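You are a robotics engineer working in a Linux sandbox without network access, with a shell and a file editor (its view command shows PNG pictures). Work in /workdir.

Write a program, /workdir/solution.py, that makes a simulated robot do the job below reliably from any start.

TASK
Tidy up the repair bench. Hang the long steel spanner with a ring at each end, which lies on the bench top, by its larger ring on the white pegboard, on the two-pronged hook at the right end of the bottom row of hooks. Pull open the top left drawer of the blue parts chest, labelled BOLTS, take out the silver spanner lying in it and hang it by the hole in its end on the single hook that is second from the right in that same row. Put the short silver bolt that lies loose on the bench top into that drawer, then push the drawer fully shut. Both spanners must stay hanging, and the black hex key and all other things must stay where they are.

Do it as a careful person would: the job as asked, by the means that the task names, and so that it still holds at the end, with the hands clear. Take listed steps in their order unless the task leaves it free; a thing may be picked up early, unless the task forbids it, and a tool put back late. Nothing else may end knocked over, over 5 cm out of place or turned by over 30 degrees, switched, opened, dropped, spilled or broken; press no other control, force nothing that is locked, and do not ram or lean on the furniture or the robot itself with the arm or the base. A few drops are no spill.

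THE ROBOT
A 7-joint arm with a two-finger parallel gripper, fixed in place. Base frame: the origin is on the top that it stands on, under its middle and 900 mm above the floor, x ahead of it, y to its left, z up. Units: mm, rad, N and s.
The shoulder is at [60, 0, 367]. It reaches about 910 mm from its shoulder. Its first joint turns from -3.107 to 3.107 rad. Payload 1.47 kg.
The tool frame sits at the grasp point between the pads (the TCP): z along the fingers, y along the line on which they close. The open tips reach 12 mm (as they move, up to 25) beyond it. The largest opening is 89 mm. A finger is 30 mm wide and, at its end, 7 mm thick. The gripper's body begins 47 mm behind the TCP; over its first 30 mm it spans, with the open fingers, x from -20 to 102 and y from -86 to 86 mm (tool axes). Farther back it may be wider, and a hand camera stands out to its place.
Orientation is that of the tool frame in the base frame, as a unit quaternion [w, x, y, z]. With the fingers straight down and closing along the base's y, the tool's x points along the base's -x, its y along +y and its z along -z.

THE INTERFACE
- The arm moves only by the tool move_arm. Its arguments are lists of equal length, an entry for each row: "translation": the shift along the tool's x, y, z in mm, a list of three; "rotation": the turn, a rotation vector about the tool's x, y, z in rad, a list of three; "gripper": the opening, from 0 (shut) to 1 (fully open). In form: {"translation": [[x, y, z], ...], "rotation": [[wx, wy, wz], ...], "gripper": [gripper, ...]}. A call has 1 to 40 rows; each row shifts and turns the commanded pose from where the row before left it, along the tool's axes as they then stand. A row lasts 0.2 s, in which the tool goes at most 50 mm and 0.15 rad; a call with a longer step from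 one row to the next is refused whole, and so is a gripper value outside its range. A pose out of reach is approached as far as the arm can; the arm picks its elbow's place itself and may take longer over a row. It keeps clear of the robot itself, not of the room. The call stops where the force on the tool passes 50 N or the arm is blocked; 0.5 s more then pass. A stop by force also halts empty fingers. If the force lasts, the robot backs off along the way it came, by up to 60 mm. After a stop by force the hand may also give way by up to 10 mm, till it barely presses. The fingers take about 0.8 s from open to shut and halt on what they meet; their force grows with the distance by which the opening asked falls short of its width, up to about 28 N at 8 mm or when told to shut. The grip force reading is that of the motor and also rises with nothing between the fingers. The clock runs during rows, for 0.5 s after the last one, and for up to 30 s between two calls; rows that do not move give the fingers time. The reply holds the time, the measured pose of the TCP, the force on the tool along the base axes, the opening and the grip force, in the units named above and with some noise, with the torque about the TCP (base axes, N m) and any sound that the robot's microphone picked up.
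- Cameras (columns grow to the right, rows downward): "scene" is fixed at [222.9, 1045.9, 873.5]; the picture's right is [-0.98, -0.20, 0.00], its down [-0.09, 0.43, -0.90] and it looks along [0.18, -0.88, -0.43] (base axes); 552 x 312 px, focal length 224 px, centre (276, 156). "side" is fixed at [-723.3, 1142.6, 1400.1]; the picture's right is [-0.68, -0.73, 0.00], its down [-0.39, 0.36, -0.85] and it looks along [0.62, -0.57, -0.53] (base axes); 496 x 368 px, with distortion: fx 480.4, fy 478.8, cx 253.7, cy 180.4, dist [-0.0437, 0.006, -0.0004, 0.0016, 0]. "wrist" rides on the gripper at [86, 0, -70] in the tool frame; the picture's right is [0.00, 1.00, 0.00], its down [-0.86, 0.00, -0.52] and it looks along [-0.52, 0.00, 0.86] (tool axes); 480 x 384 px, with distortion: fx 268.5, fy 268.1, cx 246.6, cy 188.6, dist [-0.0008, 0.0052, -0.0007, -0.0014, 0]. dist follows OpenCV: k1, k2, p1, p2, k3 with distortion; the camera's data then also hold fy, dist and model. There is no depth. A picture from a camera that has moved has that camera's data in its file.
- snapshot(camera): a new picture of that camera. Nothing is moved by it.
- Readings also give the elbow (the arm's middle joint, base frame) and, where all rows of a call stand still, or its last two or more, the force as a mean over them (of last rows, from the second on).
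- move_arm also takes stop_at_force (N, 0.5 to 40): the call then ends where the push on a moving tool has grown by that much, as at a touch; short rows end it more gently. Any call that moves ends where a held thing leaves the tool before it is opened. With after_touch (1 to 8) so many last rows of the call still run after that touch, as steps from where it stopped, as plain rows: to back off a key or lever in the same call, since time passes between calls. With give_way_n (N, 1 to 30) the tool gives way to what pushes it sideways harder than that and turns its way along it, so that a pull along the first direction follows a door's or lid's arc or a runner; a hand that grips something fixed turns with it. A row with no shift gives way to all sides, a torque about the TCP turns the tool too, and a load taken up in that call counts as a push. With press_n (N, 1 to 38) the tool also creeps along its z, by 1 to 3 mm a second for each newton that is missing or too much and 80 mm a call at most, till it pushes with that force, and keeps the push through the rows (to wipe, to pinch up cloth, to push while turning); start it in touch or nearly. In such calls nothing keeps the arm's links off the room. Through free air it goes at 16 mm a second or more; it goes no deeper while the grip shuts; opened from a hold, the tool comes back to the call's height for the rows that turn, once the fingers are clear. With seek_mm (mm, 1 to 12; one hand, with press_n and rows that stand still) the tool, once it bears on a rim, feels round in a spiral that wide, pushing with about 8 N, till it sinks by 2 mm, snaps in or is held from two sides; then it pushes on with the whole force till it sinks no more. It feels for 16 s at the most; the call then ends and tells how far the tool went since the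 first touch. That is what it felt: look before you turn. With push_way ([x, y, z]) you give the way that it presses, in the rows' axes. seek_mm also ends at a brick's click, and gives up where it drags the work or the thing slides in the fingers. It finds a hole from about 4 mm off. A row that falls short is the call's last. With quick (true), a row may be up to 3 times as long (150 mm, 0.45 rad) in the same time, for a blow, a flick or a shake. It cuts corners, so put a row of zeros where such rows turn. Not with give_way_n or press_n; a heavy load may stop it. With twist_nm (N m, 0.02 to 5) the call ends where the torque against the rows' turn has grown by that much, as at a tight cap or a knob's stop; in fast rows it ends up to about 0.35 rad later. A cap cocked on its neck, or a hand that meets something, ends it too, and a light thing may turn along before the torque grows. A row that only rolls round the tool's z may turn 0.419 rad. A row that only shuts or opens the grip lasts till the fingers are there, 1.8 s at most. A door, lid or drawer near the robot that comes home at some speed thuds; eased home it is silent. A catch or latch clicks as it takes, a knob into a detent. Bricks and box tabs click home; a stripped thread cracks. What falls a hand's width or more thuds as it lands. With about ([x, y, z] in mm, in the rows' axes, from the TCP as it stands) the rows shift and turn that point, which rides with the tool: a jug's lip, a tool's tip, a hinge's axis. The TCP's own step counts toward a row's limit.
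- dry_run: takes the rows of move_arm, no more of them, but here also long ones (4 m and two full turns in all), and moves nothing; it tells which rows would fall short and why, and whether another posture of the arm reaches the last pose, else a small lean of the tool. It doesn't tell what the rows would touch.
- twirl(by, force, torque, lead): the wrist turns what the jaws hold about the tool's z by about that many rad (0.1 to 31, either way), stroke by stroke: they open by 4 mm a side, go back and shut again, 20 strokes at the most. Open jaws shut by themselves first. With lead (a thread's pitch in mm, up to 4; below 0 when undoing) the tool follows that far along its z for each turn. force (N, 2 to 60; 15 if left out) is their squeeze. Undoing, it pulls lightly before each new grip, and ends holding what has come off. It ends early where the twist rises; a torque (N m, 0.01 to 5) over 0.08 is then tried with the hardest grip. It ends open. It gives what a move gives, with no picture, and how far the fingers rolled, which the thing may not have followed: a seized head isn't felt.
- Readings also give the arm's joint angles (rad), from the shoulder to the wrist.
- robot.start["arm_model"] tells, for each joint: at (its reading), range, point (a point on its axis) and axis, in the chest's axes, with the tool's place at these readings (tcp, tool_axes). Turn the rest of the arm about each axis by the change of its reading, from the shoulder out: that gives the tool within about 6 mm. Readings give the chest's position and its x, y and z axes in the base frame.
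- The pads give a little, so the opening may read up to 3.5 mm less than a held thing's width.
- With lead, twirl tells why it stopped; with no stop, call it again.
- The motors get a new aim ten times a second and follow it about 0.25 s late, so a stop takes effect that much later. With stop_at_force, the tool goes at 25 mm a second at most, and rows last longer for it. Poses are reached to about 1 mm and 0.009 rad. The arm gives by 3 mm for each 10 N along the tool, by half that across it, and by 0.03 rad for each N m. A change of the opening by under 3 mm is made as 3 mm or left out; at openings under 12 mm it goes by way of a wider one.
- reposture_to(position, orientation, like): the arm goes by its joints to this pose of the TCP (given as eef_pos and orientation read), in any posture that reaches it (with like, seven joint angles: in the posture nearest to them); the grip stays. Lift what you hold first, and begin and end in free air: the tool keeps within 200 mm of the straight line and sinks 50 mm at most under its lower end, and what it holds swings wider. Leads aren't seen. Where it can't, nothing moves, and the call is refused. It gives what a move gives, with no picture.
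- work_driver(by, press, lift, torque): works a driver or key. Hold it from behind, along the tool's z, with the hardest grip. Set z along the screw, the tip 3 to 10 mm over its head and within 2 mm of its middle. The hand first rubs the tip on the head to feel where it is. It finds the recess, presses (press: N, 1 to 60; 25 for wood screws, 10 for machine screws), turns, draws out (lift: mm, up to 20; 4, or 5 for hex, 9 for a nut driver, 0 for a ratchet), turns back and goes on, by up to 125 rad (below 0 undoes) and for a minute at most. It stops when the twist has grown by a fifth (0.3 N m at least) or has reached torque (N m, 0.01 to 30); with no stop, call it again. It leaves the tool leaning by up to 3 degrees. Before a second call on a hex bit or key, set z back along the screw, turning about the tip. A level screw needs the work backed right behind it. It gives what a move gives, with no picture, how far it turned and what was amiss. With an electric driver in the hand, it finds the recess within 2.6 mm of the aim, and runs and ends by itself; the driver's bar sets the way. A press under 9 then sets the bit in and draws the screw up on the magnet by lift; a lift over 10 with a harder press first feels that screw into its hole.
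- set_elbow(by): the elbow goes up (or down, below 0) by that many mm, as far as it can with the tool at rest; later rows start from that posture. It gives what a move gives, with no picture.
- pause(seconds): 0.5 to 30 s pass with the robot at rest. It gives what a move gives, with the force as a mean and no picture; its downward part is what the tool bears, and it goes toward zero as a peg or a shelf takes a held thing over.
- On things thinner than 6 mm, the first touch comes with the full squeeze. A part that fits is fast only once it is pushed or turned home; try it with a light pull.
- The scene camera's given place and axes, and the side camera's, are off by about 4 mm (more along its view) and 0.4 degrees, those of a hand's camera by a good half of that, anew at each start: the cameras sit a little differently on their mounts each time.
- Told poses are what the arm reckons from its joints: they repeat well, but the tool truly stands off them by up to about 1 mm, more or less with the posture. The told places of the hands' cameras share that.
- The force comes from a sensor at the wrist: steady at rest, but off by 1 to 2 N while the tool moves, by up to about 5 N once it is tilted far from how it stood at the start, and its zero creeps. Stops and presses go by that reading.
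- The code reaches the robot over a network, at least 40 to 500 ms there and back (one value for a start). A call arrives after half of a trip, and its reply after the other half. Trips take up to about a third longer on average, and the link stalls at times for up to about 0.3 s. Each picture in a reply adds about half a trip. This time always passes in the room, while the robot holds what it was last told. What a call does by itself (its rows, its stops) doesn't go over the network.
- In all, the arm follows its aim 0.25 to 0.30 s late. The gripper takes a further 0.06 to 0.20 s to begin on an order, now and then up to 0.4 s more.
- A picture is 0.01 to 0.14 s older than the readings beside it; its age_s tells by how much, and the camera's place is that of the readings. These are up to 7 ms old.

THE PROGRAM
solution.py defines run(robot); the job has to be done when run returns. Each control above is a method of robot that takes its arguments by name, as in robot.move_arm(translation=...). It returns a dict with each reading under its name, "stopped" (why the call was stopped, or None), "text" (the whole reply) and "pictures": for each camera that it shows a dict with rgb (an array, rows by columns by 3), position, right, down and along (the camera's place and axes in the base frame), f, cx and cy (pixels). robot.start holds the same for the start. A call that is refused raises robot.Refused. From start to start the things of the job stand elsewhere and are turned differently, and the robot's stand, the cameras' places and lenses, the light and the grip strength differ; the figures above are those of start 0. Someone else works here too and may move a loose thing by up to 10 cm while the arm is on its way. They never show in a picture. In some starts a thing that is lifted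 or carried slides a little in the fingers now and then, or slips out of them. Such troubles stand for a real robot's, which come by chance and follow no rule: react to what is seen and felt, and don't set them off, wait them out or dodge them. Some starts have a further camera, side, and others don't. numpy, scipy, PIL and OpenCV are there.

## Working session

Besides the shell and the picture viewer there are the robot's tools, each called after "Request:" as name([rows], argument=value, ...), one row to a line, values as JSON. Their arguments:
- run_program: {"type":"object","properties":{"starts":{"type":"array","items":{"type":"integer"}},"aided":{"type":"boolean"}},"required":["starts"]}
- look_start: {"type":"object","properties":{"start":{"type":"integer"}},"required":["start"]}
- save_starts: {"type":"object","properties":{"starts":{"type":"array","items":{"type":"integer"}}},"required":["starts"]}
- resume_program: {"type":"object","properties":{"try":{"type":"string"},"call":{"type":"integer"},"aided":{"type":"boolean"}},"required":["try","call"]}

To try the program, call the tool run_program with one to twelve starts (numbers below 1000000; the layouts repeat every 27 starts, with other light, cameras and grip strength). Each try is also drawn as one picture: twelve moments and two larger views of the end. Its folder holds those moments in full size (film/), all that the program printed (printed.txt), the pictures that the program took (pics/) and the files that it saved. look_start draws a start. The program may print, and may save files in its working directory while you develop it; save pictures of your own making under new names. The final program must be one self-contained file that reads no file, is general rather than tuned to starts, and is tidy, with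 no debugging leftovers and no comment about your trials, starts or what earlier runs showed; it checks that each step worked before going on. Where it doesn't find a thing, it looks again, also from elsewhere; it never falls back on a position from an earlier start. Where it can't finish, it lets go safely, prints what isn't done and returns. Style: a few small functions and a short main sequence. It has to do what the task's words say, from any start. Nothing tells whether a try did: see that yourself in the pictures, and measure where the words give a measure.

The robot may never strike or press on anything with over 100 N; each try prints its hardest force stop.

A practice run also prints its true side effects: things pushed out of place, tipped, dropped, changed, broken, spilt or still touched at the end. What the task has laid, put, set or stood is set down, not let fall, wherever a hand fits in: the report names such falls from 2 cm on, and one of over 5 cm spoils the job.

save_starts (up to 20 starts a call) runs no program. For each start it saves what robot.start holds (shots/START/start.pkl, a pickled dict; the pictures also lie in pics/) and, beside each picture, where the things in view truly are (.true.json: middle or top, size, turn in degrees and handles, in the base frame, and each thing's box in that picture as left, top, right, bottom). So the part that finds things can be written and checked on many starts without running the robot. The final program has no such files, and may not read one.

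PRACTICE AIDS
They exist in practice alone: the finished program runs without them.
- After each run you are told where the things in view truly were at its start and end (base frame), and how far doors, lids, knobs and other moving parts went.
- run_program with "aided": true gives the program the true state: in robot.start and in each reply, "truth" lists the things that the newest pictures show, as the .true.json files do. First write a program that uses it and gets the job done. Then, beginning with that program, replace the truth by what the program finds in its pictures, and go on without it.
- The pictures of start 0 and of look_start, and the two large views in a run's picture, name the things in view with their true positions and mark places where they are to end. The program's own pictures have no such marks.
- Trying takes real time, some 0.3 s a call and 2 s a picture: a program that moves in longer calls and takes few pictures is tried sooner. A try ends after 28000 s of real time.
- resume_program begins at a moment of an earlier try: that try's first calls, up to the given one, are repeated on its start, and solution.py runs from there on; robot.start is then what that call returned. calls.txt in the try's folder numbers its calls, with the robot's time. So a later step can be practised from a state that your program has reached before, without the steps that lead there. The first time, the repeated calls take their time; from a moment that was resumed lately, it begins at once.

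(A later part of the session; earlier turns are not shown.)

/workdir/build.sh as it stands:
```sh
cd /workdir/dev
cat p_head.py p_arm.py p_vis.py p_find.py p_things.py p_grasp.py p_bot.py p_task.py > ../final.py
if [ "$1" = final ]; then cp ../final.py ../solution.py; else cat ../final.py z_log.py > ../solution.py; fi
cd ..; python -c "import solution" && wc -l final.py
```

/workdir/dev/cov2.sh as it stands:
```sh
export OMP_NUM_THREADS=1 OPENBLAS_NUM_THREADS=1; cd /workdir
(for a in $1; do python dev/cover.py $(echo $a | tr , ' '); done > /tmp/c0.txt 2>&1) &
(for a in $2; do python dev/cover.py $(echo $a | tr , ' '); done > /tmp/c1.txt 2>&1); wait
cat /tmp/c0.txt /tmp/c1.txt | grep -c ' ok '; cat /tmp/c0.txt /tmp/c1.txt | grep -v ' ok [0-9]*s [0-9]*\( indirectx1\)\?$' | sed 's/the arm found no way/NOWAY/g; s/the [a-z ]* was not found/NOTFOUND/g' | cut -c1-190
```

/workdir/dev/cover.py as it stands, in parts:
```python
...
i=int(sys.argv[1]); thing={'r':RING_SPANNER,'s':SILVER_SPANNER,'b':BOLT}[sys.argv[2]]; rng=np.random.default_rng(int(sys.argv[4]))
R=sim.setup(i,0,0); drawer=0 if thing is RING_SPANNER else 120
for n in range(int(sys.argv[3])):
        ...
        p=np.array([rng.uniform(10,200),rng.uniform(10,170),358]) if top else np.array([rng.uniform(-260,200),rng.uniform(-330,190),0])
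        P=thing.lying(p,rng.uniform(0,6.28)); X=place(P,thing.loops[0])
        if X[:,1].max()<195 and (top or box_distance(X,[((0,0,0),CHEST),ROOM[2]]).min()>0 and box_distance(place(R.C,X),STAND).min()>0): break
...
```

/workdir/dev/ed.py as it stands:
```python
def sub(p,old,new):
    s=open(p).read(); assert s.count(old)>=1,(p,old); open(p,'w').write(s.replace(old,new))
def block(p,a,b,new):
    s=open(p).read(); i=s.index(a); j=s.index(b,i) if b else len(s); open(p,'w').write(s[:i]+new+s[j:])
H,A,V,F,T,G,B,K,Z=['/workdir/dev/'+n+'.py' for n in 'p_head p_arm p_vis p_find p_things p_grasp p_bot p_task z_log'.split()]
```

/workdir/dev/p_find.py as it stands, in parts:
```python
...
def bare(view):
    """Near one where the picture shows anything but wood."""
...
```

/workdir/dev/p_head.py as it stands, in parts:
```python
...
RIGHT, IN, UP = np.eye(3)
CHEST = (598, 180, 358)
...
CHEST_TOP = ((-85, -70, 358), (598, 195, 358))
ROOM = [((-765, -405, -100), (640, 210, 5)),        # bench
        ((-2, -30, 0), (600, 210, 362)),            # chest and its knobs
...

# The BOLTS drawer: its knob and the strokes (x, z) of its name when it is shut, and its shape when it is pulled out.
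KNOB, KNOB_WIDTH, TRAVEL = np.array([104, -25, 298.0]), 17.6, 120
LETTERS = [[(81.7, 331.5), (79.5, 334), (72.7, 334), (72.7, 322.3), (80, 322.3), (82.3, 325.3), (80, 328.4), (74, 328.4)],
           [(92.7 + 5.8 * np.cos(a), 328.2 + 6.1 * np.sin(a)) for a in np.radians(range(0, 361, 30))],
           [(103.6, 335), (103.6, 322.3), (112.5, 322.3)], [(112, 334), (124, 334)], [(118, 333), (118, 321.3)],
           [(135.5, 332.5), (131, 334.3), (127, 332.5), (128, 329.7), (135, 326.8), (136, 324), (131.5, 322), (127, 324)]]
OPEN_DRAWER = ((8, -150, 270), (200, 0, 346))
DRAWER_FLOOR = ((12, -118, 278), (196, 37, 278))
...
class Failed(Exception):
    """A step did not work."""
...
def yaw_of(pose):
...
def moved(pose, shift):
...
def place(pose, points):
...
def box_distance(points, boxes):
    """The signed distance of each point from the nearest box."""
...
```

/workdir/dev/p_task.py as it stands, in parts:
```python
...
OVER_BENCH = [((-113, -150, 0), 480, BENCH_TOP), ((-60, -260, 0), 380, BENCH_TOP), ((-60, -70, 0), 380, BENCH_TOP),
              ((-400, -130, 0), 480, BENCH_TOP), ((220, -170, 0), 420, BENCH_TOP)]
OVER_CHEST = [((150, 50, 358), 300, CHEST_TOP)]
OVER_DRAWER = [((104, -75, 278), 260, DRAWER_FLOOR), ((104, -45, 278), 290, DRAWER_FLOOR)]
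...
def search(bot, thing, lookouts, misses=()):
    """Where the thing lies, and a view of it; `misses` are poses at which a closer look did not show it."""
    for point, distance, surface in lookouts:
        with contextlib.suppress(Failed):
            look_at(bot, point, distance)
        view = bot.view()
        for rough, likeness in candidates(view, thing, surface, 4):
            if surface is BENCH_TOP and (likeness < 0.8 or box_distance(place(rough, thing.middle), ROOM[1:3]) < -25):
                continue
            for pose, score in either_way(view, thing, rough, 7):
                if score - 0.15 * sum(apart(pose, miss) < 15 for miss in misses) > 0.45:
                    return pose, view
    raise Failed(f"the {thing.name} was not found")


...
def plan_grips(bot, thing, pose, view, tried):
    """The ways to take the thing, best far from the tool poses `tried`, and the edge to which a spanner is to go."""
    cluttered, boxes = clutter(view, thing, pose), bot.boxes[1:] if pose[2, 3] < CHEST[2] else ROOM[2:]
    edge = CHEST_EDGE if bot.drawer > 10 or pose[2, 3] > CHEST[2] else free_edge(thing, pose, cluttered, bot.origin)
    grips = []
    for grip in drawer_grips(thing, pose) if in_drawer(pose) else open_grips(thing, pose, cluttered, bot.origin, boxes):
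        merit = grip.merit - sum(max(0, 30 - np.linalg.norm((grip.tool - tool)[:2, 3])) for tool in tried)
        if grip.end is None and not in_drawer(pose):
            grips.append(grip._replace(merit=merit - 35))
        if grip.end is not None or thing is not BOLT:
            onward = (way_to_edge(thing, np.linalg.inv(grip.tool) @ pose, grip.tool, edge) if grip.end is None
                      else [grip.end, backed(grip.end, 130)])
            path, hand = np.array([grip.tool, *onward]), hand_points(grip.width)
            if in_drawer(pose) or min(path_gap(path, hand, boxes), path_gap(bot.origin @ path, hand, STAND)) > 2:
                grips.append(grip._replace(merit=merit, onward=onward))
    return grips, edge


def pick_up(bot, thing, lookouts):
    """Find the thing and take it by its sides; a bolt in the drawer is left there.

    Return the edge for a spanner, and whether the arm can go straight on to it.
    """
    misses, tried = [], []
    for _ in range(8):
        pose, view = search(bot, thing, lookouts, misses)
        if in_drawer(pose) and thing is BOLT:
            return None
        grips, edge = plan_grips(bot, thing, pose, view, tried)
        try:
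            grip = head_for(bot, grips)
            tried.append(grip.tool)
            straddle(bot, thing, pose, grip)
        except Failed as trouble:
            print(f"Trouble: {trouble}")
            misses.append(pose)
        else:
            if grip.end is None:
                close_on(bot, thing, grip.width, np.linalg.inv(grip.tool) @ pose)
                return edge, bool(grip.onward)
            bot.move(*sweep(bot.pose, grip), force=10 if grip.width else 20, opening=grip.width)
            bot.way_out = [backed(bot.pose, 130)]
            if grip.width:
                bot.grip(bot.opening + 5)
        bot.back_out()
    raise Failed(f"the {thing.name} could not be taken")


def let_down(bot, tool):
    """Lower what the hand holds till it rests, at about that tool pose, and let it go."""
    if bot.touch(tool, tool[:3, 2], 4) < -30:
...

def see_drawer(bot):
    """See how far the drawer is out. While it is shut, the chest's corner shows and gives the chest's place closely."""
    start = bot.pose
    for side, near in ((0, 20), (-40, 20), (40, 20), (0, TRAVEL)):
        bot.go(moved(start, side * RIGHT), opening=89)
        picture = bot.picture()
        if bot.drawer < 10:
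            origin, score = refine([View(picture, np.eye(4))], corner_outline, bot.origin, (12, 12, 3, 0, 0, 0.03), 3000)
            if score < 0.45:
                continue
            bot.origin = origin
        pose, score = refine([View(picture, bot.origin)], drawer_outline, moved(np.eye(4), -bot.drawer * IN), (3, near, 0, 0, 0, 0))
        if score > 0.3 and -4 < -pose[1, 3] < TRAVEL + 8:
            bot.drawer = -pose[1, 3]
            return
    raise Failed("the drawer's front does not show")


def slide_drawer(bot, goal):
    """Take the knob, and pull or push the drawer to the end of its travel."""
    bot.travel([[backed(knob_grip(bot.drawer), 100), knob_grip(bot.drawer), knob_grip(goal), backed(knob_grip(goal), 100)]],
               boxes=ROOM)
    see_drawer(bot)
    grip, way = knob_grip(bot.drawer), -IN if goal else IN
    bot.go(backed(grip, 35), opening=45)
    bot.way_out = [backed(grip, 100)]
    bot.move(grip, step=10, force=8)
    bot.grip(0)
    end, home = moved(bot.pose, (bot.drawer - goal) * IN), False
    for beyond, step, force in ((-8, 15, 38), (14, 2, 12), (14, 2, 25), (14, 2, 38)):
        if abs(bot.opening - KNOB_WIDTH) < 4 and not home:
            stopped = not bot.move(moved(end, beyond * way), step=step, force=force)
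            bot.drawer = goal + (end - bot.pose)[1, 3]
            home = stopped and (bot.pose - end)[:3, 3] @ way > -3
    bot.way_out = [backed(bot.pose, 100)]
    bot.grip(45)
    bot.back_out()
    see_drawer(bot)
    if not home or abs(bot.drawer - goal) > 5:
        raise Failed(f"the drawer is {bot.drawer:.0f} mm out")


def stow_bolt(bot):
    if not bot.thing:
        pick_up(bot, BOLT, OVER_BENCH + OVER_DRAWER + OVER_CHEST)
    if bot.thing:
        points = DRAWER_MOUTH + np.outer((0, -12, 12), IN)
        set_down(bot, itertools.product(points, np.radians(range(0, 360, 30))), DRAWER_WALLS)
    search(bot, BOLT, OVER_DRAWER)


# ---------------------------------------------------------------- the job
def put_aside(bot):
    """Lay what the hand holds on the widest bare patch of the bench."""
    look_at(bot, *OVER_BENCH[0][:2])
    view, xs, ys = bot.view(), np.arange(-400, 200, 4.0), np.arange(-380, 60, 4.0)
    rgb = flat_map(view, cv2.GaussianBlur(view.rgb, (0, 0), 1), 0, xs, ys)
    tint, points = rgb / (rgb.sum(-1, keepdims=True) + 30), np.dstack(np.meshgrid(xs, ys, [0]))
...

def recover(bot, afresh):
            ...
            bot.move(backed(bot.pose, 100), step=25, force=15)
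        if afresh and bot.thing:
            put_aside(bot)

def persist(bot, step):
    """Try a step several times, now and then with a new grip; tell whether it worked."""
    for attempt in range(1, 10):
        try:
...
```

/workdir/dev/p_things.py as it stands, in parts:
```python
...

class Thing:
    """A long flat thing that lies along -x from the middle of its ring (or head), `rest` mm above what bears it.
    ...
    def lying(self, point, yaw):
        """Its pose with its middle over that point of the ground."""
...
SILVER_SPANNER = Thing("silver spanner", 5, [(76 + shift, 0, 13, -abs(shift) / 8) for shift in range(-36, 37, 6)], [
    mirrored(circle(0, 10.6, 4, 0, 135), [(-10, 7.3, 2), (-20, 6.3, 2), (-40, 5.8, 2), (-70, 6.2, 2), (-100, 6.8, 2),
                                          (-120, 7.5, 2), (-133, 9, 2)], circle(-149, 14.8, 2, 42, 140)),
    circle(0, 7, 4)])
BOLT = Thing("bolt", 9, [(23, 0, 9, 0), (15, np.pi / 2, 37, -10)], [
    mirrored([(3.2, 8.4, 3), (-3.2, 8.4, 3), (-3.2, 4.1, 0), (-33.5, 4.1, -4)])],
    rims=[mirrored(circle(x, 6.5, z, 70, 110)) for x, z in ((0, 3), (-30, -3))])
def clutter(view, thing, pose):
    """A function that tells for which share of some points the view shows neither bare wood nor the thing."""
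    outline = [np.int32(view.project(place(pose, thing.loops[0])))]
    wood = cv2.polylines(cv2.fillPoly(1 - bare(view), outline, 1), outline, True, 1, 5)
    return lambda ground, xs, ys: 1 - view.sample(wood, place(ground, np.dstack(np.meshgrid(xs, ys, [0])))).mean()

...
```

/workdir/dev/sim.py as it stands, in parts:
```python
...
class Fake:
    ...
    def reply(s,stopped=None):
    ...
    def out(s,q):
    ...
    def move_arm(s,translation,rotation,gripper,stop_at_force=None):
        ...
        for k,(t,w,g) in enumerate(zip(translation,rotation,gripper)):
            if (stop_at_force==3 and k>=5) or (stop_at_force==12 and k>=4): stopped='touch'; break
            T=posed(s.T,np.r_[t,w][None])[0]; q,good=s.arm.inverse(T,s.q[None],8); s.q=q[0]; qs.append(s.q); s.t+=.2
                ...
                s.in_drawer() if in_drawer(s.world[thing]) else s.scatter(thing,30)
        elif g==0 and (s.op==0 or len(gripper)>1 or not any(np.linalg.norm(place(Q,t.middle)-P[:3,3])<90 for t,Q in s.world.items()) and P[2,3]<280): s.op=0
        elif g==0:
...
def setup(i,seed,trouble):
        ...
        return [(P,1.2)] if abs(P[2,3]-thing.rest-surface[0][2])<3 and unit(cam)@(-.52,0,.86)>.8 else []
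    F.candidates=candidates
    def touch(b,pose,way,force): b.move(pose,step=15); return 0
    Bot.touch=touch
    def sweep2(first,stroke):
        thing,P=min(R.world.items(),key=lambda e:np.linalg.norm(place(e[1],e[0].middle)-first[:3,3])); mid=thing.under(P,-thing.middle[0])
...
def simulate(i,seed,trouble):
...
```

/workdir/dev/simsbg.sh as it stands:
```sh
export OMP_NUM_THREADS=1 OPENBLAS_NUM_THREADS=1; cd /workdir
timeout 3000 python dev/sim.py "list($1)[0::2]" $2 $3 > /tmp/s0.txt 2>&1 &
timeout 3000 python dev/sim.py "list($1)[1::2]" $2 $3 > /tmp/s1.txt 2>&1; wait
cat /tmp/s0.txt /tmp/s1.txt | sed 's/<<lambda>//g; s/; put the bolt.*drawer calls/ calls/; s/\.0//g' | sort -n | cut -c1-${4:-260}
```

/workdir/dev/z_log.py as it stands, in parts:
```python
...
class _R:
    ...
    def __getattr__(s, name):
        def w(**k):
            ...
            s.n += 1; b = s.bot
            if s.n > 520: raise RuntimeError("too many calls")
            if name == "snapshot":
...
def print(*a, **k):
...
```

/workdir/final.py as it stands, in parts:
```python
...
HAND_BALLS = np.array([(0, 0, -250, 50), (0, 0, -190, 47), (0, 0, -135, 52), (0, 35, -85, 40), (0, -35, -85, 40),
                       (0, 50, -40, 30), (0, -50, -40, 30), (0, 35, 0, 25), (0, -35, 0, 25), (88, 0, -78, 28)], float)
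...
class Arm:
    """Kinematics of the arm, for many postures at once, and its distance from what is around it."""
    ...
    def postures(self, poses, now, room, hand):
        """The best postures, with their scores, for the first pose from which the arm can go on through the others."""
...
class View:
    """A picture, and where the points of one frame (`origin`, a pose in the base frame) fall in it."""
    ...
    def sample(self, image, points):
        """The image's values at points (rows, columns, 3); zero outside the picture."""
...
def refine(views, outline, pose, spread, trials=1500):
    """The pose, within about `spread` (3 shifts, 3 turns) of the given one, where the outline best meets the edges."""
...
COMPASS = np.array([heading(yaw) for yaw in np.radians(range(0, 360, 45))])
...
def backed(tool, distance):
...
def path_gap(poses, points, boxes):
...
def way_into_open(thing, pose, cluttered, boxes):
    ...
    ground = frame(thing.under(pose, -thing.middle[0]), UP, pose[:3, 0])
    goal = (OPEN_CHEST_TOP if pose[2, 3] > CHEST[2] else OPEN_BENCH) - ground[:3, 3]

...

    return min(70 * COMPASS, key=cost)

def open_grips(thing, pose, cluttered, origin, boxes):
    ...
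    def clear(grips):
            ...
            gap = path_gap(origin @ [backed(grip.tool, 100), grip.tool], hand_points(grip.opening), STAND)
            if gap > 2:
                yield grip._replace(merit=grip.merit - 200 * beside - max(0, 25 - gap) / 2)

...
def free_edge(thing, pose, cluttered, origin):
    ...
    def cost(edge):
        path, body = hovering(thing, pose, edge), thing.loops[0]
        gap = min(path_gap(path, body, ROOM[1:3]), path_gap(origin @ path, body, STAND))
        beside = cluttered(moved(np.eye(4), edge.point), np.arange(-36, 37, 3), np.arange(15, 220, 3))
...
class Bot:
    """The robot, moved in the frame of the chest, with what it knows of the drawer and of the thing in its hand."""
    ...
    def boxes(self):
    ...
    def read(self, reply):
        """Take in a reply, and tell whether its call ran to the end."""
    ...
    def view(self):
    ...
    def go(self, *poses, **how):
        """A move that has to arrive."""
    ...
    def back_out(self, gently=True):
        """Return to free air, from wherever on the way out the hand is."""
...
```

```bash
cd /workdir && python - <<'E'
exec(open('/workdir/dev/ed.py').read())
sub(H,'''LETTERS = [[(81.7, 331.5), (79.5, 334), (72.7, 334), (72.7, 322.3), (80, 322.3), (82.3, 325.3), (80, 328.4), (74, 328.4)],
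           [(92.7 + 5.8 * np.cos(a), 328.2 + 6.1 * np.sin(a)) for a in np.radians(range(0, 361, 30))],
           [(103.6, 335), (103.6, 322.3), (112.5, 322.3)], [(112, 334), (124, 334)], [(118, 333), (118, 321.3)],
           [(135.5, 332.5), (131, 334.3), (127, 332.5), (128, 329.7), (135, 326.8), (136, 324), (131.5, 322), (127, 324)]]
''','''LETTERS = [[(81.7, 330.9), (79.5, 333.4), (72.7, 333.4), (72.7, 321.7), (80, 321.7), (82.3, 324.7), (80, 327.8), (74, 327.8)],
           [(92.7 + 5.8 * np.cos(a), 327.6 + 6.1 * np.sin(a)) for a in np.radians(range(0, 361, 30))],
           [(103.6, 334.4), (103.6, 321.7), (112.5, 321.7)], [(112, 333.4), (124, 333.4)], [(118, 332.4), (118, 320.7)],
           [(135.5, 332), (131, 333.7), (127, 332), (128, 329), (135, 326.2), (136, 323.4), (131.5, 321.4), (127, 323.4)]]
''')
block(H,"ROOM = [((-765","\n# The BOLTS",'''ON_BENCH = [((-2, -4, 0), (600, 210, 362)),                                     # chest
            *(((x - 11, -28, 15), (x + 11, 0, 310)) for x in (104, 299, 494)),  # its knobs
            ((-765, 70, 0), (-190, 210, 125))]                                  # cartons along the wall
WALLS = [((-765, 95, 500), (80, 210, 1000)),                                    # pegboard and what is on it
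         ((-3000, 197, -900), (3000, 700, 3000)), ((657, -3000, -900), (1100, 700, 3000))]
ROOM = [((-765, -405, -100), (640, 210, 5)), *ON_BENCH, *WALLS]
''')
sub(G,"path_gap(path, body, ROOM[1:3])","path_gap(path, body, ON_BENCH)")
sub(K,"place(rough, thing.middle), ROOM[1:3]) < -25","place(rough, thing.middle), ON_BENCH) < -5")
sub(K,"bot.boxes[1:] if pose[2, 3] < CHEST[2] else ROOM[2:]","WALLS if on_chest(pose) else bot.boxes[1:]")
sub(K,"bot.drawer > 10 or pose[2, 3] > CHEST[2] else","bot.drawer > 10 or on_chest(pose) else")
sub(G,"OPEN_CHEST_TOP if pose[2, 3] > CHEST[2] else","OPEN_CHEST_TOP if on_chest(pose) else")
sub(T,'''class Thing:''','''def on_chest(pose):
    return pose[2, 3] > CHEST[2]


class Thing:''')
sub(T,'''    wood = cv2.polylines(cv2.fillPoly(1 - bare(view), outline, 1), outline, True, 1, 5)
    return lambda ground, xs, ys: 1 - view.sample(wood,''','''    free = cv2.polylines(cv2.fillPoly(1 - bare(view) * (not on_chest(pose)), outline, 1), outline, True, 1, 5)
    return lambda ground, xs, ys: 1 - view.sample(free,''')
sub(T,"the view shows neither bare wood nor the thing.","the view shows something else than the thing on the bench.")
sub(G,"return min(70 * COMPASS, key=cost)","return min([*35 * COMPASS, *70 * COMPASS], key=cost)")
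sub(G,"            if gap > 2:\n                yield","            if gap > 2 and box_distance(ground - 10 * UP, ROOM) < -7:\n                yield")
sub(K,'''            misses.append(pose)
''','''            misses.append(pose)
''')
sub(K,'''        bot.back_out()
    raise Failed(f"the {thing.name} could not be taken")
''','''        bot.back_out()
        if len(misses) > 1 and bot.drawer > 10 and box_distance(place(pose, thing.middle) + KNOB * UP, [OPEN_DRAWER]) < 60:
            slide_drawer(bot, 0)
            misses = []
    raise Failed(f"the {thing.name} could not be taken")
''')
sub(K,'''    """Find the thing and take it by its sides; a bolt in the drawer is left there.

    Return''','''    """Find the thing and take it by its sides. A bolt in the drawer is left there; a drawer in the way is shut.

    Return''')
block(K,"def see_drawer","def slide_drawer",'''def see_drawer(bot):
    """See how far the drawer is out. While it is shut, the chest's corner shows and gives the chest's place closely."""
    start, half_out = bot.pose, moved(np.eye(4), -TRAVEL / 2 * IN)
    for side in (0, -40, 40):
        bot.go(moved(start, side * RIGHT), opening=89)
        picture = bot.picture()
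        if bot.drawer < 10:
            origin, score = refine([View(picture, np.eye(4))], corner_outline, bot.origin, (12, 12, 3, 0, 0, 0.03), 3000)
            bot.origin = origin if score > 0.5 else bot.origin
        pose, score = refine([View(picture, bot.origin)], drawer_outline, half_out, (5, TRAVEL / 2, 0, 0, 0, 0), 3000)
        if score > 0.48:
            bot.drawer = -pose[1, 3]
            return
    raise Failed("the drawer's front does not show")


''')
sub(K,'''    bot.go(backed(grip, 35), opening=45)
    bot.way_out = [backed(grip, 100)]
''','''    bot.go(backed(grip, 100), step=15, force=8, opening=45)
    bot.way_out = [backed(grip, 100)]
''')
sub(K,'''def stow_bolt(bot):
    if not bot.thing:
        pick_up(bot, BOLT, OVER_BENCH + OVER_DRAWER + OVER_CHEST)
''','''def stow_bolt(bot):
    if bot.drawer < TRAVEL - 10:
        put_aside(bot)
        slide_drawer(bot, TRAVEL)
    if not bot.thing:
        pick_up(bot, BOLT, OVER_BENCH + OVER_DRAWER + OVER_CHEST)
    if bot.drawer < TRAVEL - 10:
        raise Failed("the drawer had to be shut to get at the bolt")
''')
sub(K,'''    """Lay what the hand holds on the widest bare patch of the bench."""
''','''    """Lay what the hand holds, if anything, on the widest bare patch of the bench."""
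    if not bot.thing:
        return
''')
sub(K,"        if afresh and bot.thing:\n","        if afresh:\n")
sub(K,"range(1, 10):","range(1, 19):")
sub(Z,"s.n > 520","s.n > 800")
E
grep -n "see_drawer\|slide_drawer" runs/019_start47/dbg.txt | cut -c1-200 | head -24
```

```text
96:   FIT#21 see_drawer<slide_drawer score 0.90 at [ 419.1 -231.2    2.4] yaw 179.6 d [2.2 0.2 2.4] [ 0.   0.  -0.5]
97:   FIT#22 see_drawer<slide_drawer score 0.69 at [-0.3 -1.7  0. ] yaw 0.0 d [-0.3 -1.7  0. ] [0. 0. 0.]
99:59 139s move<slide_drawer 5 [103.9 -34.7 304.3] F [-0.1 -0.6  0. ] op 45.1 0.0  
100:60 141s grip<slide_drawer 1 [104.3 -34.9 304.2] F [-1.  -0.1  0.2] op 17.9 28.0  
101:61 146s move<slide_drawer 9 [ 104.8 -143.6  304.4] F [2.3 3.7 1.7] op 17.9 27.9  
102:62 149s move<slide_drawer 13 [ 104.9 -155.5  304.1] F [-0.2 -0.7  0.3] op 17.9 27.3  stopped in row 10: the force on the tool changed by as much as was asked; t
103:63 150s grip<slide_drawer 1 [ 103.9 -155.1  304.3] F [ 0.  -0.2 -0.1] op 45.1 0.0  
108:   FIT#23 see_drawer<slide_drawer score 0.61 at [   0.7 -122.1    0. ] yaw 0.0 d [0.7 0.2 0. ] [0. 0. 0.]
240:   FIT#49 see_drawer<slide_drawer score 0.62 at [   0.8 -122.6    0. ] yaw 0.0 d [ 0.8 -0.5  0. ] [0. 0. 0.]
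242:142 342s move<slide_drawer 5 [ 103.9 -155.9  303.9] F [ 0.  -0.5  0.1] op 45.1 0.0  
243:143 344s grip<slide_drawer 1 [ 104.9 -156.   303.7] F [ 3.5 -0.7  1.1] op 17.9 27.6  
244:144 349s move<slide_drawer 9 [104.  -42.6 303.7] F [ 3.1 -4.5  1. ] op 17.9 27.4  
245:145 351s move<slide_drawer 13 [104.2 -35.7 303.7] F [ 0.6 -0.8  0.9] op 17.9 27.7  stopped in row 8: the force on the tool changed by as much as was asked; th heard: thud
246:146 352s grip<slide_drawer 1 [103.3 -35.3 303.7] F [ 0.1 -0.3 -0.1] op 45.1 0.1  
251:   FIT#50 see_drawer<slide_drawer score 0.92 at [ 418.9 -230.6    2.3] yaw 179.6 d [ 0.3 -0.6 -0.1] [0. 0. 0.]
252:   FIT#51 see_drawer<slide_drawer score 0.69 at [-0.4 -1.3  0. ] yaw 0.0 d [-0.4  1.   0. ] [0. 0. 0.]
```

```bash
cd /workdir && sh build.sh; grep -h "heard" runs/019_*/dbg.txt | grep -v "op [0-3]\.[0-9]" | sed 's/stopped in row.*heard/.. heard/' | cut -c1-150 | head -40; sed -i 's/ROOM\[1:3\]/ON_BENCH/' dev/sim.py; sed -i 's/ROOM\[2\]/ON_BENCH[-1]/' dev/cover.py
```

```text
1336 final.py
173 490s move<slide_drawer 13 [104.3 -34.2 304.7] F [ 0.6 -0.5  0.2] op 18.1 27.7  .. heard: thud
169 478s move<slide_drawer 13 [105.4 -34.6 304.1] F [ 3.2 -2.8  1.9] op 18.1 28.0  .. heard: thud
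56 162s grip<look_at 1 [ -88.6 -174.7  384.2] F [-0.2  0.1 -0.2] op 88.8 0.0   heard: thud
145 351s move<slide_drawer 13 [104.2 -35.7 303.7] F [ 0.6 -0.8  0.9] op 17.9 27.7  .. heard: thud
147 402s move<slide_drawer 13 [103.1 -33.7 303.3] F [-3.  -1.9  1. ] op 18.1 27.0  .. heard: thud
```

```bash
cd /workdir && python - <<'E'
exec(open('/workdir/dev/ed.py').read())
sub(K,"(14, 2, 12), (14, 2, 25), (14, 2, 38)","(14, 1, 12), (14, 1, 25), (14, 1, 38)")
sub('/workdir/dev/sim.py',"    F.candidates=candidates\n","    F.candidates=candidates\n    def sd(b): b.go(b.pose,opening=89); R.notes.append('saw %.0f'%b.drawer) if R.loud else 0\n    F.see_drawer=sd; R.loud=0\n")
sub('/workdir/dev/sim.py',"stop_at_force==12 and k>=4","stop_at_force==12 and k>=8")
sub('/workdir/dev/cover.py',"        P=thing.lying(p,","        if len(sys.argv)>5: p=np.array([rng.uniform(0,200),rng.uniform(-130,-10),0]); top=False\n        P=thing.lying(p,")
sub('/workdir/dev/cover.py',"R=sim.setup(i,0,0);","R=sim.setup(i,0,0); R.loud=1;")
E
sh build.sh; time sh dev/cov2.sh "0,b,5,1,u 3,b,4,2,u 0,s,2,5,u" "4,b,4,3,u 9,b,3,4,u 2,b,3,6,u 4,s,2,7,u"
```

```text
1336 final.py
21
0 b [82, -64, 0] 10 ok 16s 11 dragx1
0 b [66, -35, 0] 109 ok 12s 22 NOWAY @travel<head_for<pick_upx2 the drawer is 8 mm outx1 saw 120x1 saw 8x1
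0 b [81, -106, 0] 94 ok 17s 22 dragx1
0 b [97, -12, 0] -14 FAIL 13s 22 NOWAY @travel<head_for<pick_upx2 the drawer is 8 mm outx1 NOWAY @travel<head_for<pick_upx4 NOTFOUNDx1 saw 120x1 saw 8x1
0 b [55, -111, 0] -11 ok 15s 22 dragx1
3 b [87, -50, 0] 152 ok 11s 52 NOWAY @travel<head_for<pick_upx2 the drawer is 8 mm outx1 saw 120x1 saw 8x1
0 s [57, -124, 0] 138 ok 38s 13 dragx1 indirectx1
0 s [169, -83, 0] 177 ok 56s 22 NOWAY @travel<head_for<pick_upx2 the drawer is 8 mm outx1 saw 120x1 saw 8x1 dragx1
4 b [86, -60, 0] -95 ok 19s 40 dragx1
9 b [35, -25, 0] -164 ok 16s 21 dragx1
9 b [86, -35, 0] -6 ok 12s 33 NOWAY @travel<head_for<pick_upx2 the drawer is 8 mm outx1 saw 120x1 saw 8x1 dragx1
2 b [66, -48, 0] 44 ok 12s 32 dragx1
2 b [2, -13, 0] -62 FAIL 11s 32 NOWAY @travel<head_for<pick_upx2 the drawer is 8 mm outx1 NOWAY @travel<head_for<pick_upx4 NOTFOUNDx1 saw 120x1 saw 8x1
4 s [45, -94, 0] -46 ok 47s 15 NOWAYx1
real	3m19.792s
user	6m3.140s
sys	0m4.506s
```

```bash
cd /workdir && python - <<'E'
exec(open('/workdir/dev/ed.py').read())
sub('/workdir/dev/sim.py',"        elif g==0 and (s.op==0 or","        elif g==0 and s.op==17.6: pass\n        elif g==0 and (s.op==0 or")
E
sed -n 319,520p runs/019_start49/dbg.txt | grep -v "truth 19\|truth spanner\|follow\|CAND" | cut -c1-150 | grep -v "look_at" | head -120
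```

```text
PRINT Trouble: the bolt slipped out of the fingers
     truth axle bolt [  61.1 -341.3    7.9] -17 0
   FIT#60 search<pick_up score 0.59 at [  46.6 -337.2    9. ] yaw 175.4 d [ 0.9 -5.   0. ] [0. 0. 2.]
   FIT#61 search<pick_up score 0.53 at [  84.3 -339.5    9. ] yaw -4.5 d [6.5 7.  0. ] [0.  0.  2.2]
     truth axle bolt [  61.1 -341.3    7.9] -17 0
   FIT#62 straddle<pick_up score 0.61 at [  48.  -338.3    9. ] yaw 162.8 d [-1.5  0.9  0. ] [  0.    0.  -12.5]
   FIT#63 straddle<pick_up score 0.54 at [  82.1 -347.6    9. ] yaw -14.1 d [ 5.9 -7.4  0. ] [ 0.   0.  -9.4]
181 467s grip<straddle 1 [ 123.1 -344.4  148.6] F [ 0.4 -0.7  0.7] op 29.2 0.1  
182 472s move<go 9 [  83.8 -350.2   61.6] F [-0.  -0.7  0.8] op 29.2 0.0  
     truth axle bolt [  61.1 -341.3    7.9] -17 0
   FIT#64 see_again<straddle score 0.75 at [  46.  -337.5    9. ] yaw 162.4 d [ 2.1 -0.2  0. ] [ 0.   0.  -0.4]
184 474s move<touch 3 [  76.1 -348.4   44.3] F [-0.2 -1.5  1.7] op 29.2 0.0  stopped in row 3: the force on the tool changed by as much as was asked; 
   TOUCH straddle<pick_up -16.7
PRINT Trouble: a finger landed on something beside the bolt
185 479s move<go 6 [ 121.4 -360.7  148.4] F [-0.  -0.5  0.6] op 29.2 0.0  
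     truth axle bolt [  61.1 -341.3    7.9] -17 0
   FIT#65 search<pick_up score 0.60 at [  48.3 -334.     9. ] yaw 175.2 d [ 2.4 -2.1  0. ] [ 0.   0.  15.2]
   FIT#66 search<pick_up score 0.49 at [  81.3 -338.6    9. ] yaw -7.6 d [-0.   9.1  0. ] [ 0.   0.  12.4]
     truth axle bolt [  61.1 -341.3    7.9] -17 0
   FIT#67 straddle<pick_up score 0.60 at [  50.9 -338.6    9. ] yaw 162.7 d [-3.1  4.3  0. ] [  0.    0.  -12.5]
   FIT#68 straddle<pick_up score 0.43 at [  82.4 -344.7    9. ] yaw -9.1 d [ 4.6 -7.8  0. ] [ 0.   0.  -4.4]
194 498s grip<straddle 1 [ 124.8 -340.5  148.1] F [-0.1 -0.5  0.7] op 28.9 0.0  
195 503s move<go 9 [  86.7 -350.2   61.8] F [-0.  -0.6  0.8] op 28.9 0.0  
     truth axle bolt [  61.1 -341.3    7.9] -17 0
   FIT#69 see_again<straddle score 0.70 at [  46.2 -337.3    9. ] yaw 162.8 d [4.9 0.1 0. ] [0.  0.  0.1]
197 505s move<touch 4 [  75.  -346.    43.3] F [-0.4 -0.9  3. ] op 28.3 0.0  stopped in row 4: the force on the tool changed by as much as was asked; 
   TOUCH straddle<pick_up -15.0
PRINT Trouble: a finger landed on something beside the bolt
198 511s move<go 6 [ 124.  -361.4  147.9] F [-0.  -0.7  0.5] op 28.9 0.0  
     truth axle bolt [  61.1 -341.3    7.9] -17 0
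   FIT#70 search<pick_up score 0.64 at [  45.8 -325.7    9. ] yaw 162.5 d [ 7.6 -9.1  0. ] [0.  0.  2.5]
   FIT#71 search<pick_up score 0.52 at [  78.5 -337.6    9. ] yaw -22.7 d [-3.1  9.1  0. ] [ 0.   0.  -2.7]
     truth axle bolt [  61.1 -341.3    7.9] -17 0
   FIT#72 straddle<pick_up score 0.60 at [  81.7 -347.4    9. ] yaw -16.3 d [ 6.8 -7.8  0. ] [0.  0.  6.5]
   FIT#73 straddle<pick_up score 0.46 at [  50.3 -331.5    9. ] yaw 149.0 d [-2.   5.3  0. ] [ 0.   0.  -8.3]
PRINT Trouble: the bolt does not lie as it seemed to
     truth axle bolt [  61.1 -341.3    7.9] -17 0
   FIT#74 search<pick_up score 0.63 at [  45.7 -325.7    9. ] yaw 162.4 d [ 7.6 -9.1  0. ] [0.  0.  2.4]
   FIT#75 search<pick_up score 0.50 at [  81.  -342.2    9. ] yaw -11.3 d [0.9 5.7 0. ] [0.  0.  8.7]
     truth axle bolt [  61.1 -341.3    7.9] -17 0
   FIT#76 straddle<pick_up score 0.59 at [  84.2 -347.3    9. ] yaw -12.7 d [ 4.1 -4.4  0. ] [ 0.   0.  -1.4]
   FIT#77 straddle<pick_up score 0.70 at [  50.6 -339.1    9. ] yaw 164.2 d [0.1 3.  0. ] [ 0.   0.  -4.5]
PRINT Trouble: the bolt does not lie as it seemed to
     truth axle bolt [  61.1 -341.3    7.9] -17 0
   FIT#78 search<pick_up score 0.62 at [  44.2 -325.8    9. ] yaw 163.5 d [ 7.1 -9.1  0. ] [0.  0.  3.5]
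   FIT#79 search<pick_up score 0.48 at [  80. -346.    9.] yaw -15.7 d [3.2 2.4 0. ] [0.  0.  4.3]
     truth axle bolt [  61.1 -341.3    7.9] -17 0
   FIT#80 straddle<pick_up score 0.39 at [  48.5 -335.2    9. ] yaw 155.6 d [-6.7  7.8  0. ] [ 0.   0.  -7.9]
PRINT Trouble: the bolt does not lie as it seemed to
     truth axle bolt [  61.1 -341.3    7.9] -17 0
   FIT#81 search<pick_up score 0.45 at [-403.4  119.7    9. ] yaw -161.8 d [0.6 2.5 0. ] [ 0.   0.  11.5]
   FIT#82 search<pick_up score 0.60 at [-371.3  125.1    9. ] yaw -0.1 d [ 1.6 -0.9  0. ] [ 0.   0.  -6.8]
PRINT Trouble: the arm found no way
     truth axle bolt [  61.1 -341.3    7.9] -17 0
   FIT#83 search<pick_up score 0.47 at [-400.9  121.4    9. ] yaw -165.5 d [-2.   1.1  0. ] [0.  0.  7.9]
   FIT#84 search<pick_up score 0.58 at [-371.5  125.4    9. ] yaw 0.1 d [ 1.4 -0.5  0. ] [ 0.   0.  -6.5]
PRINT Trouble: the arm found no way
     truth axle bolt [  61.1 -341.3    7.9] -17 0
   FIT#85 search<pick_up score 0.45 at [-403.1  120.7    9. ] yaw -162.4 d [0.2 1.5 0. ] [ 0.   0.  10.9]
   FIT#86 search<pick_up score 0.58 at [-371.2  125.8    9. ] yaw 0.4 d [ 1.7 -0.2  0. ] [ 0.   0.  -6.3]
   FIT#87 search<pick_up score 0.46 at [-539.4   91.5    9. ] yaw -111.0 d [-6.4  9.   0. ] [ 0.   0.  22.3]
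   FIT#88 search<pick_up score 0.45 at [-524.   118.8    9. ] yaw 35.7 d [ 6.6 -1.5  0. ] [  0.   0. -11.]
PRINT Trouble: the arm found no way
PRINT Trouble: the bolt could not be taken
     truth axle bolt [  61.1 -341.3    7.9] -17 0
   FIT#89 search<pick_up score 0.43 at [-404.6  121.6    9. ] yaw -166.2 d [1.9 2.5 0. ] [0.  0.  7.1]
   FIT#90 search<pick_up score 0.58 at [-371.4  125.7    9. ] yaw -0.3 d [ 1.3 -2.2  0. ] [ 0.   0.  -6.9]
PRINT Trouble: the arm found no way
     truth axle bolt [  61.1 -341.3    7.9] -17 0
   FIT#91 search<pick_up score 0.46 at [-404.  120.    9.] yaw -163.5 d [1.2 2.1 0. ] [0.  0.  9.8]
   FIT#92 search<pick_up score 0.58 at [-371.   125.9    9. ] yaw 0.4 d [ 2.  -0.1  0. ] [ 0.   0.  -6.3]
PRINT Trouble: the arm found no way
     truth axle bolt [  61.1 -341.3    7.9] -17 0
   FIT#93 search<pick_up score 0.46 at [-402.1  121.1    9. ] yaw -163.2 d [-0.8  1.2  0. ] [ 0.   0.  10.2]
   FIT#94 search<pick_up score 0.58 at [-370.7  125.8    9. ] yaw 0.1 d [ 2.2 -0.3  0. ] [ 0.   0.  -6.6]
   FIT#95 search<pick_up score 0.48 at [-538.6   90.2    9. ] yaw -111.0 d [-7.5  9.1  0. ] [ 0.   0.  22.3]
   FIT#96 search<pick_up score 0.45 at [-523.4  117.     9. ] yaw 37.4 d [ 7.2 -1.8  0. ] [ 0.   0.  -9.3]
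PRINT Trouble: the arm found no way
     truth axle bolt [  61.1 -341.3    7.9] -17 0
   FIT#97 search<pick_up score 0.45 at [-405.1  119.7    9. ] yaw -163.4 d [2.3 2.2 0. ] [0.  0.  9.9]
   FIT#98 search<pick_up score 0.58 at [-371.   125.2    9. ] yaw 0.0 d [ 1.9 -0.8  0. ] [ 0.   0.  -6.6]
   FIT#99 search<pick_up score 0.67 at [-569.5   86.9    9. ] yaw 178.3 d [2.4 1.1 0. ] [0. 0. 5.]
   FIT#100 search<pick_up score 0.68 at [-531.    84.4    9. ] yaw -7.3 d [5.9 0.9 0. ] [ 0.   0.  -0.7]
PRINT Trouble: the arm found no way
     truth axle bolt [  61.1 -341.3    7.9] -17 0
   FIT#101 search<pick_up score 0.46 at [-405.6  122.3    9. ] yaw -168.2 d [ 2.6 -0.4  0. ] [0.  0.  5.1]
   FIT#102 search<pick_up score 0.59 at [-370.7  125.5    9. ] yaw 0.6 d [ 2.2 -0.5  0. ] [ 0.  0. -6.]
   FIT#103 search<pick_up score 0.48 at [-540.6   90.4    9. ] yaw -111.1 d [-4.9  8.9  0. ] [ 0.   0.  22.2]
   FIT#104 search<pick_up score 0.46 at [-524.1  118.5    9. ] yaw 36.0 d [ 6.3 -1.6  0. ] [  0.    0.  -10.7]
PRINT Trouble: the arm found no way
     truth axle bolt [  61.1 -341.3    7.9] -17 0
   FIT#105 search<pick_up score 0.43 at [-406.9  121.8    9. ] yaw -167.7 d [ 3.9 -0.   0. ] [0.  0.  5.7]
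   FIT#106 search<pick_up score 0.57 at [-371.   125.4    9. ] yaw -0.7 d [ 1.9 -0.6  0. ] [ 0.   0.  -7.4]
   FIT#107 search<pick_up score 0.45 at [-540.1   90.7    9. ] yaw -111.0 d [-8.2  9.1  0. ] [ 0.   0.  22.3]
   FIT#108 search<pick_up score 0.45 at [-524.9  117.9    9. ] yaw 37.1 d [ 8.2 -1.5  0. ] [ 0.   0.  -9.6]
     truth axle bolt [  61.1 -341.3    7.9] -17 0
   FIT#109 search<pick_up score 0.65 at [  48.4 -336.9    9. ] yaw 163.0 d [1.2 0.5 0. ] [0. 0. 3.]
   FIT#110 search<pick_up score 0.49 at [  80.3 -343.9    9. ] yaw -5.2 d [0.9 3.8 0. ] [ 0.   0.  14.8]
```

```bash
cd /workdir && python - <<'E'
exec(open('/workdir/dev/ed.py').read())
sub(K,"box_distance(place(rough, thing.middle), ON_BENCH) < -5)","box_distance(place(rough, thing.middle) + 40 * UP, ON_BENCH) < -20)")
E
sh build.sh; time sh dev/simsbg.sh '[0,2,3,4,9,1]' 5 2
```

```text
1336 final.py
Still running in the background as job /tmp/bash_jobs.1000/e5088f3dc69b (pid 9626).
```

```bash
cat /tmp/s0.txt /tmp/s1.txt | cut -c1-400
```

```text
0 5 base [419.0, -230.0] OK calls 226 rep 54 t 449 cpu 92 clr (10, 'box 6 ball 13', 'move<go<lay_at_edge<take_spanner') {'r': -256, 's': -75, 'b': -285}
3 5 base [419.0, -231.0] OK calls 203 rep 38 t 399 cpu 64 clr (16, 'box 8 ball 8', 'move<go<lay_at_edge<take_spanner') {'r': -256, 's': -75, 'b': -242} dragx1
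9 5 base [-331.0, -281.0] OK calls 170 rep 36 t 349 cpu 77 clr (18, 'box 6 ball 17', 'move<take_deeply<take_spanner<hang') {'r': -256, 's': -129, 'b': -90} dragx1
2 5 base [-532.0, -181.0] OK calls 581 rep 101 t 1224 cpu 545 clr (18, 'box 6 ball 17', 'move<take_deeply<take_spanner<hang') {'r': -250, 's': -286, 'b': -320} the silver spanner could not be taken @pick_up<take_spanner<hang<<lambda>x3 the arm found no way @travel<lay_at_edge<take_spanner<hangx1 dragx32
```

```bash
cd /workdir; kill -- -$(cat /tmp/bash_jobs.1000/e5088f3dc69b/pid); cat > dev/simdbg4.py <<'E'
import sys; sys.path.insert(0,'/workdir/dev')
import sim; from sim import *
_p=F.plan_grips
def pg(bot,thing,pose,view,tried):
    g,e=_p(bot,thing,pose,view,tried)
    P=[x for x in g if x.end is None]
    print('PLAN',thing.name,place(pose,thing.middle).round(),round(np.degrees(yaw_of(pose))),'pinches',len(P),'best',max([round(x.merit) for x in P],default=None),'strokes',len(g)-len(P),max([round(x.merit) for x in g if x.end is not None],default=None),'cpu %.0f'%time.process_time(),flush=True)
    return g,e
F.plan_grips=pg
_h=F.head_for
def hf(bot,grips):
    g=_h(bot,grips); print('   chose',round(g.merit),'stroke' if g.end is not None else 'pinch',len(g.onward),(g.end-g.tool)[:3,3].round() if g.end is not None else '',flush=True); return g
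F.head_for=hf
simulate(int(sys.argv[1]),int(sys.argv[2]),int(sys.argv[3]))
E
export OMP_NUM_THREADS=1 OPENBLAS_NUM_THREADS=1; (timeout 240 python dev/simdbg4.py 2 5 2 > /tmp/d0.txt 2>&1 &  timeout 240 python dev/simdbg4.py 4 5 2 > /tmp/d1.txt 2>&1; wait); head -50 /tmp/d0.txt /tmp/d1.txt
```

```text
==> /tmp/d0.txt <==
PLAN ring spanner [-111. -158.    3.] 155 pinches 84 best 14 strokes 40 -67 cpu 6
   chose 14 pinch 7 
PLAN silver spanner [102. -46. 283.] -48 pinches 16 best 10 strokes 6 -20 cpu 20
   chose 9 pinch 9 
PLAN silver spanner [ 14.  25. 362.] 180 pinches 84 best 10 strokes 40 -68 cpu 32
   chose -73 stroke 2 [70.  0.  0.]
PLAN silver spanner [ 73.  25. 362.] -175 pinches 84 best 10 strokes 31 -68 cpu 47
   chose -77 stroke 2 [25. 25.  0.]
PLAN silver spanner [ 94.  46. 362.] 173 pinches 84 best 12 strokes 30 -68 cpu 62
   chose -77 stroke 2 [25. 25.  0.]
PLAN silver spanner [115.  67. 362.] 163 pinches 72 best 11 strokes 40 -68 cpu 76
   chose -70 stroke 2 [-25. -25.   0.]
PLAN silver spanner [ 94.  46. 362.] 171 pinches 84 best 0 strokes 30 -76 cpu 89
   chose -107 stroke 2 [25. 25.  0.]
PLAN silver spanner [115.  67. 362.] 174 pinches 84 best 10 strokes 40 -73 cpu 104
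   chose -77 stroke 2 [-25. -25.   0.]
PLAN silver spanner [ 94.  46. 362.] 177 pinches 84 best -6 strokes 30 -76 cpu 119
   chose -128 stroke 2 [25. 25.  0.]
PLAN silver spanner [115.  67. 362.] -179 pinches 84 best -7 strokes 40 -79 cpu 135
   chose -82 stroke 2 [-25. -25.   0.]
PLAN silver spanner [ 94.  46. 362.] -169 pinches 84 best 10 strokes 32 -68 cpu 149
   chose -78 stroke 2 [25. 25.  0.]
PLAN silver spanner [115.  67. 362.] -168 pinches 84 best 12 strokes 40 -68 cpu 165
   chose -70 stroke 2 [-25. -25.   0.]
PLAN silver spanner [ 94.  46. 362.] -174 pinches 84 best -2 strokes 32 -76 cpu 180
   chose -106 stroke 2 [25. 25.  0.]
PLAN silver spanner [115.  67. 362.] -175 pinches 84 best 3 strokes 40 -73 cpu 193
   chose -77 stroke 2 [-25. -25.   0.]
PLAN silver spanner [ 94.  46. 362.] 177 pinches 84 best -3 strokes 31 -76 cpu 205
   chose -127 stroke 2 [25. 25.  0.]

==> /tmp/d1.txt <==
PLAN ring spanner [  44. -188.    3.] 155 pinches 78 best 14 strokes 31 -67 cpu 6
   chose 14 pinch 7 
PLAN silver spanner [114. -53. 283.] -41 pinches 16 best 7 strokes 6 -22 cpu 19
   chose 7 pinch 9 
PLAN silver spanner [115. -89. 283.] 81 pinches 16 best 11 strokes 0 None cpu 29
   chose 11 pinch 9 
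PLAN bolt [  -6. -292.    9.] -157 pinches 42 best -21 strokes 34 -67 cpu 42
   chose -21 pinch 0 
   chose 9 pinch 0 
4 5 base [-331.0, -280.0] OK calls 129 rep 22 t 282 cpu 47 clr (18, 'box 6 ball 17', 'move<take_deeply<take_spanner<hang') {'r': -256, 's': -89, 'b': -310}
```

```bash
cd /workdir; cat > dev/t_top.py <<'E'
import sys; sys.path.insert(0,'/workdir/dev')
import sim; from sim import *
i=int(sys.argv[1]); R=sim.setup(i,0,0)
bot=Bot.__new__(Bot); R.bot=bot
bot.robot,bot.arm,bot.origin,bot.drawer,bot.way_out,bot.thing,bot.held,bot.taken,bot.lens=R,Arm(R.start),R.C,120,[],None,None,None,np.zeros(3)
bot.read(R.reply()); thing=SILVER_SPANNER
for x,y,yaw in eval(sys.argv[2]):
    P=thing.lying(np.array([x,y,358.]),np.radians(yaw)); R.world={thing:P}
    grips,e=plan_grips(bot,thing,P,None,[]); room=(np.linalg.inv(bot.origin),bot.boxes); out=[]
    for g in sorted(grips,key=lambda g:-g.merit):
        if g.end is None:
            r=bot.arm.postures(bot.origin@np.array([backed(g.tool,130),g.tool,*g.onward]),bot.joints,room,HAND_BALLS)
            if r: out.append((round(g.merit),len(g.onward),g.tool[:3,3].round().tolist(),g.tool[:3,2].round(1).tolist()))
    print(x,y,yaw,len(out),out[:3],flush=True)
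E
export OMP_NUM_THREADS=1; (python dev/t_top.py 2 '[(14,25,180),(100,50,180),(150,40,180),(200,60,180),(150,60,90)]' > /tmp/d0.txt 2>&1 & python dev/t_top.py 4 '[(14,25,180),(100,50,180),(150,40,180),(200,60,180),(150,60,90)]' > /tmp/d1.txt 2>&1; wait); cat /tmp/d0.txt /tmp/d1.txt | cut -c1-250
```

```text
14 25 180 0 []
100 50 180 0 []
150 40 180 0 []
200 60 180 0 []
150 60 90 0 []
14 25 180 4 [(1, 7, [52.0, 25.0, 387.0], [-0.4, 0.0, -0.9]), (1, 7, [52.0, 25.0, 387.0], [-0.4, 0.0, -0.9]), (-34, 0, [52.0, 25.0, 387.0], [-0.4, 0.0, -0.9])]
100 50 180 28 [(10, 7, [131.0, 50.0, 383.0], [0.0, -0.0, -1.0]), (10, 7, [131.0, 50.0, 383.0], [-0.0, 0.0, -1.0]), (10, 7, [103.0, 50.0, 386.0], [-0.2, 0.0, -1.0])]
150 40 180 12 [(14, 7, [151.0, 40.0, 383.0], [0.0, -0.0, -1.0]), (14, 7, [151.0, 40.0, 383.0], [-0.0, 0.0, -1.0]), (13, 7, [145.0, 40.0, 383.0], [0.0, -0.0, -1.0])]
200 60 180 12 [(14, 7, [201.0, 60.0, 383.0], [0.0, -0.0, -1.0]), (14, 7, [201.0, 60.0, 383.0], [-0.0, 0.0, -1.0]), (13, 7, [195.0, 60.0, 383.0], [0.0, -0.0, -1.0])]
150 60 90 71 [(14, 7, [150.0, 59.0, 383.0], [-0.0, -0.0, -1.0]), (14, 7, [150.0, 59.0, 383.0], [0.0, 0.0, -1.0]), (13, 7, [150.0, 53.0, 383.0], [-0.0, -0.0, -1.0])]
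```

```bash
cd /workdir; export OMP_NUM_THREADS=1; (python dev/t_top.py 2 '[(x,y,a) for x,y in ((40,20),(80,20),(70,40)) for a in (180,45,90,135)]' > /tmp/d0.txt 2>&1 & python dev/t_top.py 0 '[(14,25,180),(100,50,180),(80,20,180),(80,20,90),(70,40,45),(70,40,135)]' > /tmp/d1.txt 2>&1; wait); cat /tmp/d0.txt /tmp/d1.txt | cut -c1-200
```

```text
40 20 180 0 []
40 20 45 40 [(14, 7, [39.0, 19.0, 383.0], [0.0, 0.0, -1.0]), (13, 7, [35.0, 15.0, 383.0], [0.0, 0.0, -1.0]), (-21, 0, [39.0, 19.0, 383.0], [0.0, 0.0, -1.0])]
40 20 90 44 [(14, 7, [40.0, 19.0, 383.0], [0.0, 0.0, -1.0]), (13, 7, [40.0, 25.0, 383.0], [0.0, 0.0, -1.0]), (13, 7, [40.0, 13.0, 383.0], [0.0, 0.0, -1.0])]
40 20 135 8 [(14, 7, [41.0, 19.0, 383.0], [-0.0, 0.0, -1.0]), (13, 7, [45.0, 15.0, 383.0], [-0.0, 0.0, -1.0]), (12, 7, [49.0, 11.0, 383.0], [-0.0, 0.0, -1.0])]
80 20 180 0 []
80 20 45 35 [(-25, 0, [78.0, 18.0, 386.0], [0.1, 0.1, -1.0]), (-25, 0, [78.0, 18.0, 386.0], [0.1, 0.1, -1.0]), (-26, 0, [82.0, 22.0, 386.0], [0.1, 0.1, -1.0])]
80 20 90 32 [(-25, 0, [80.0, 17.0, 386.0], [0.0, 0.2, -1.0]), (-26, 0, [80.0, 23.0, 386.0], [0.0, 0.2, -1.0]), (-26, 0, [80.0, 11.0, 386.0], [0.0, 0.2, -1.0])]
80 20 135 0 []
70 40 180 0 []
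70 40 45 29 [(-25, 0, [68.0, 38.0, 386.0], [0.1, 0.1, -1.0]), (-26, 0, [72.0, 42.0, 386.0], [0.1, 0.1, -1.0]), (-26, 0, [64.0, 34.0, 386.0], [0.1, 0.1, -1.0])]
70 40 90 40 [(12, 7, [70.0, 21.0, 383.0], [0.0, 0.0, -1.0]), (11, 7, [70.0, 15.0, 383.0], [0.0, 0.0, -1.0]), (10, 7, [70.0, 9.0, 383.0], [0.0, 0.0, -1.0])]
70 40 135 0 []
14 25 180 28 [(1, 7, [52.0, 25.0, 387.0], [-0.4, 0.0, -0.9]), (1, 7, [52.0, 25.0, 387.0], [-0.4, 0.0, -0.9]), (1, 7, [25.0, 25.0, 388.0], [-0.6, 0.0, -0.8])]
100 50 180 76 [(10, 7, [131.0, 50.0, 383.0], [0.0, -0.0, -1.0]), (10, 7, [131.0, 50.0, 383.0], [-0.0, 0.0, -1.0]), (10, 7, [103.0, 50.0, 386.0], [-0.2, 0.0, -1.0])]
80 20 180 56 [(10, 7, [83.0, 20.0, 386.0], [-0.2, 0.0, -1.0]), (10, 7, [83.0, 20.0, 386.0], [-0.2, 0.0, -1.0]), (9, 7, [77.0, 20.0, 386.0], [-0.2, 0.0, -1.0])]
80 20 90 40 [(6, 7, [80.0, 18.0, 387.0], [0.0, 0.4, -0.9]), (4, 7, [80.0, 18.0, 388.0], [0.0, 0.4, -0.9]), (-21, 0, [80.0, 19.0, 383.0], [0.0, 0.0, -1.0])]
70 40 45 30 [(5, 7, [73.0, 43.0, 387.0], [0.3, 0.3, -0.9]), (-25, 0, [68.0, 38.0, 386.0], [0.1, 0.1, -1.0]), (-26, 0, [72.0, 42.0, 386.0], [0.1, 0.1, -1.0])]
70 40 135 54 [(12, 7, [84.0, 26.0, 383.0], [-0.0, 0.0, -1.0]), (11, 7, [88.0, 22.0, 383.0], [-0.0, 0.0, -1.0]), (10, 7, [92.0, 18.0, 383.0], [-0.0, 0.0, -1.0])]
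```

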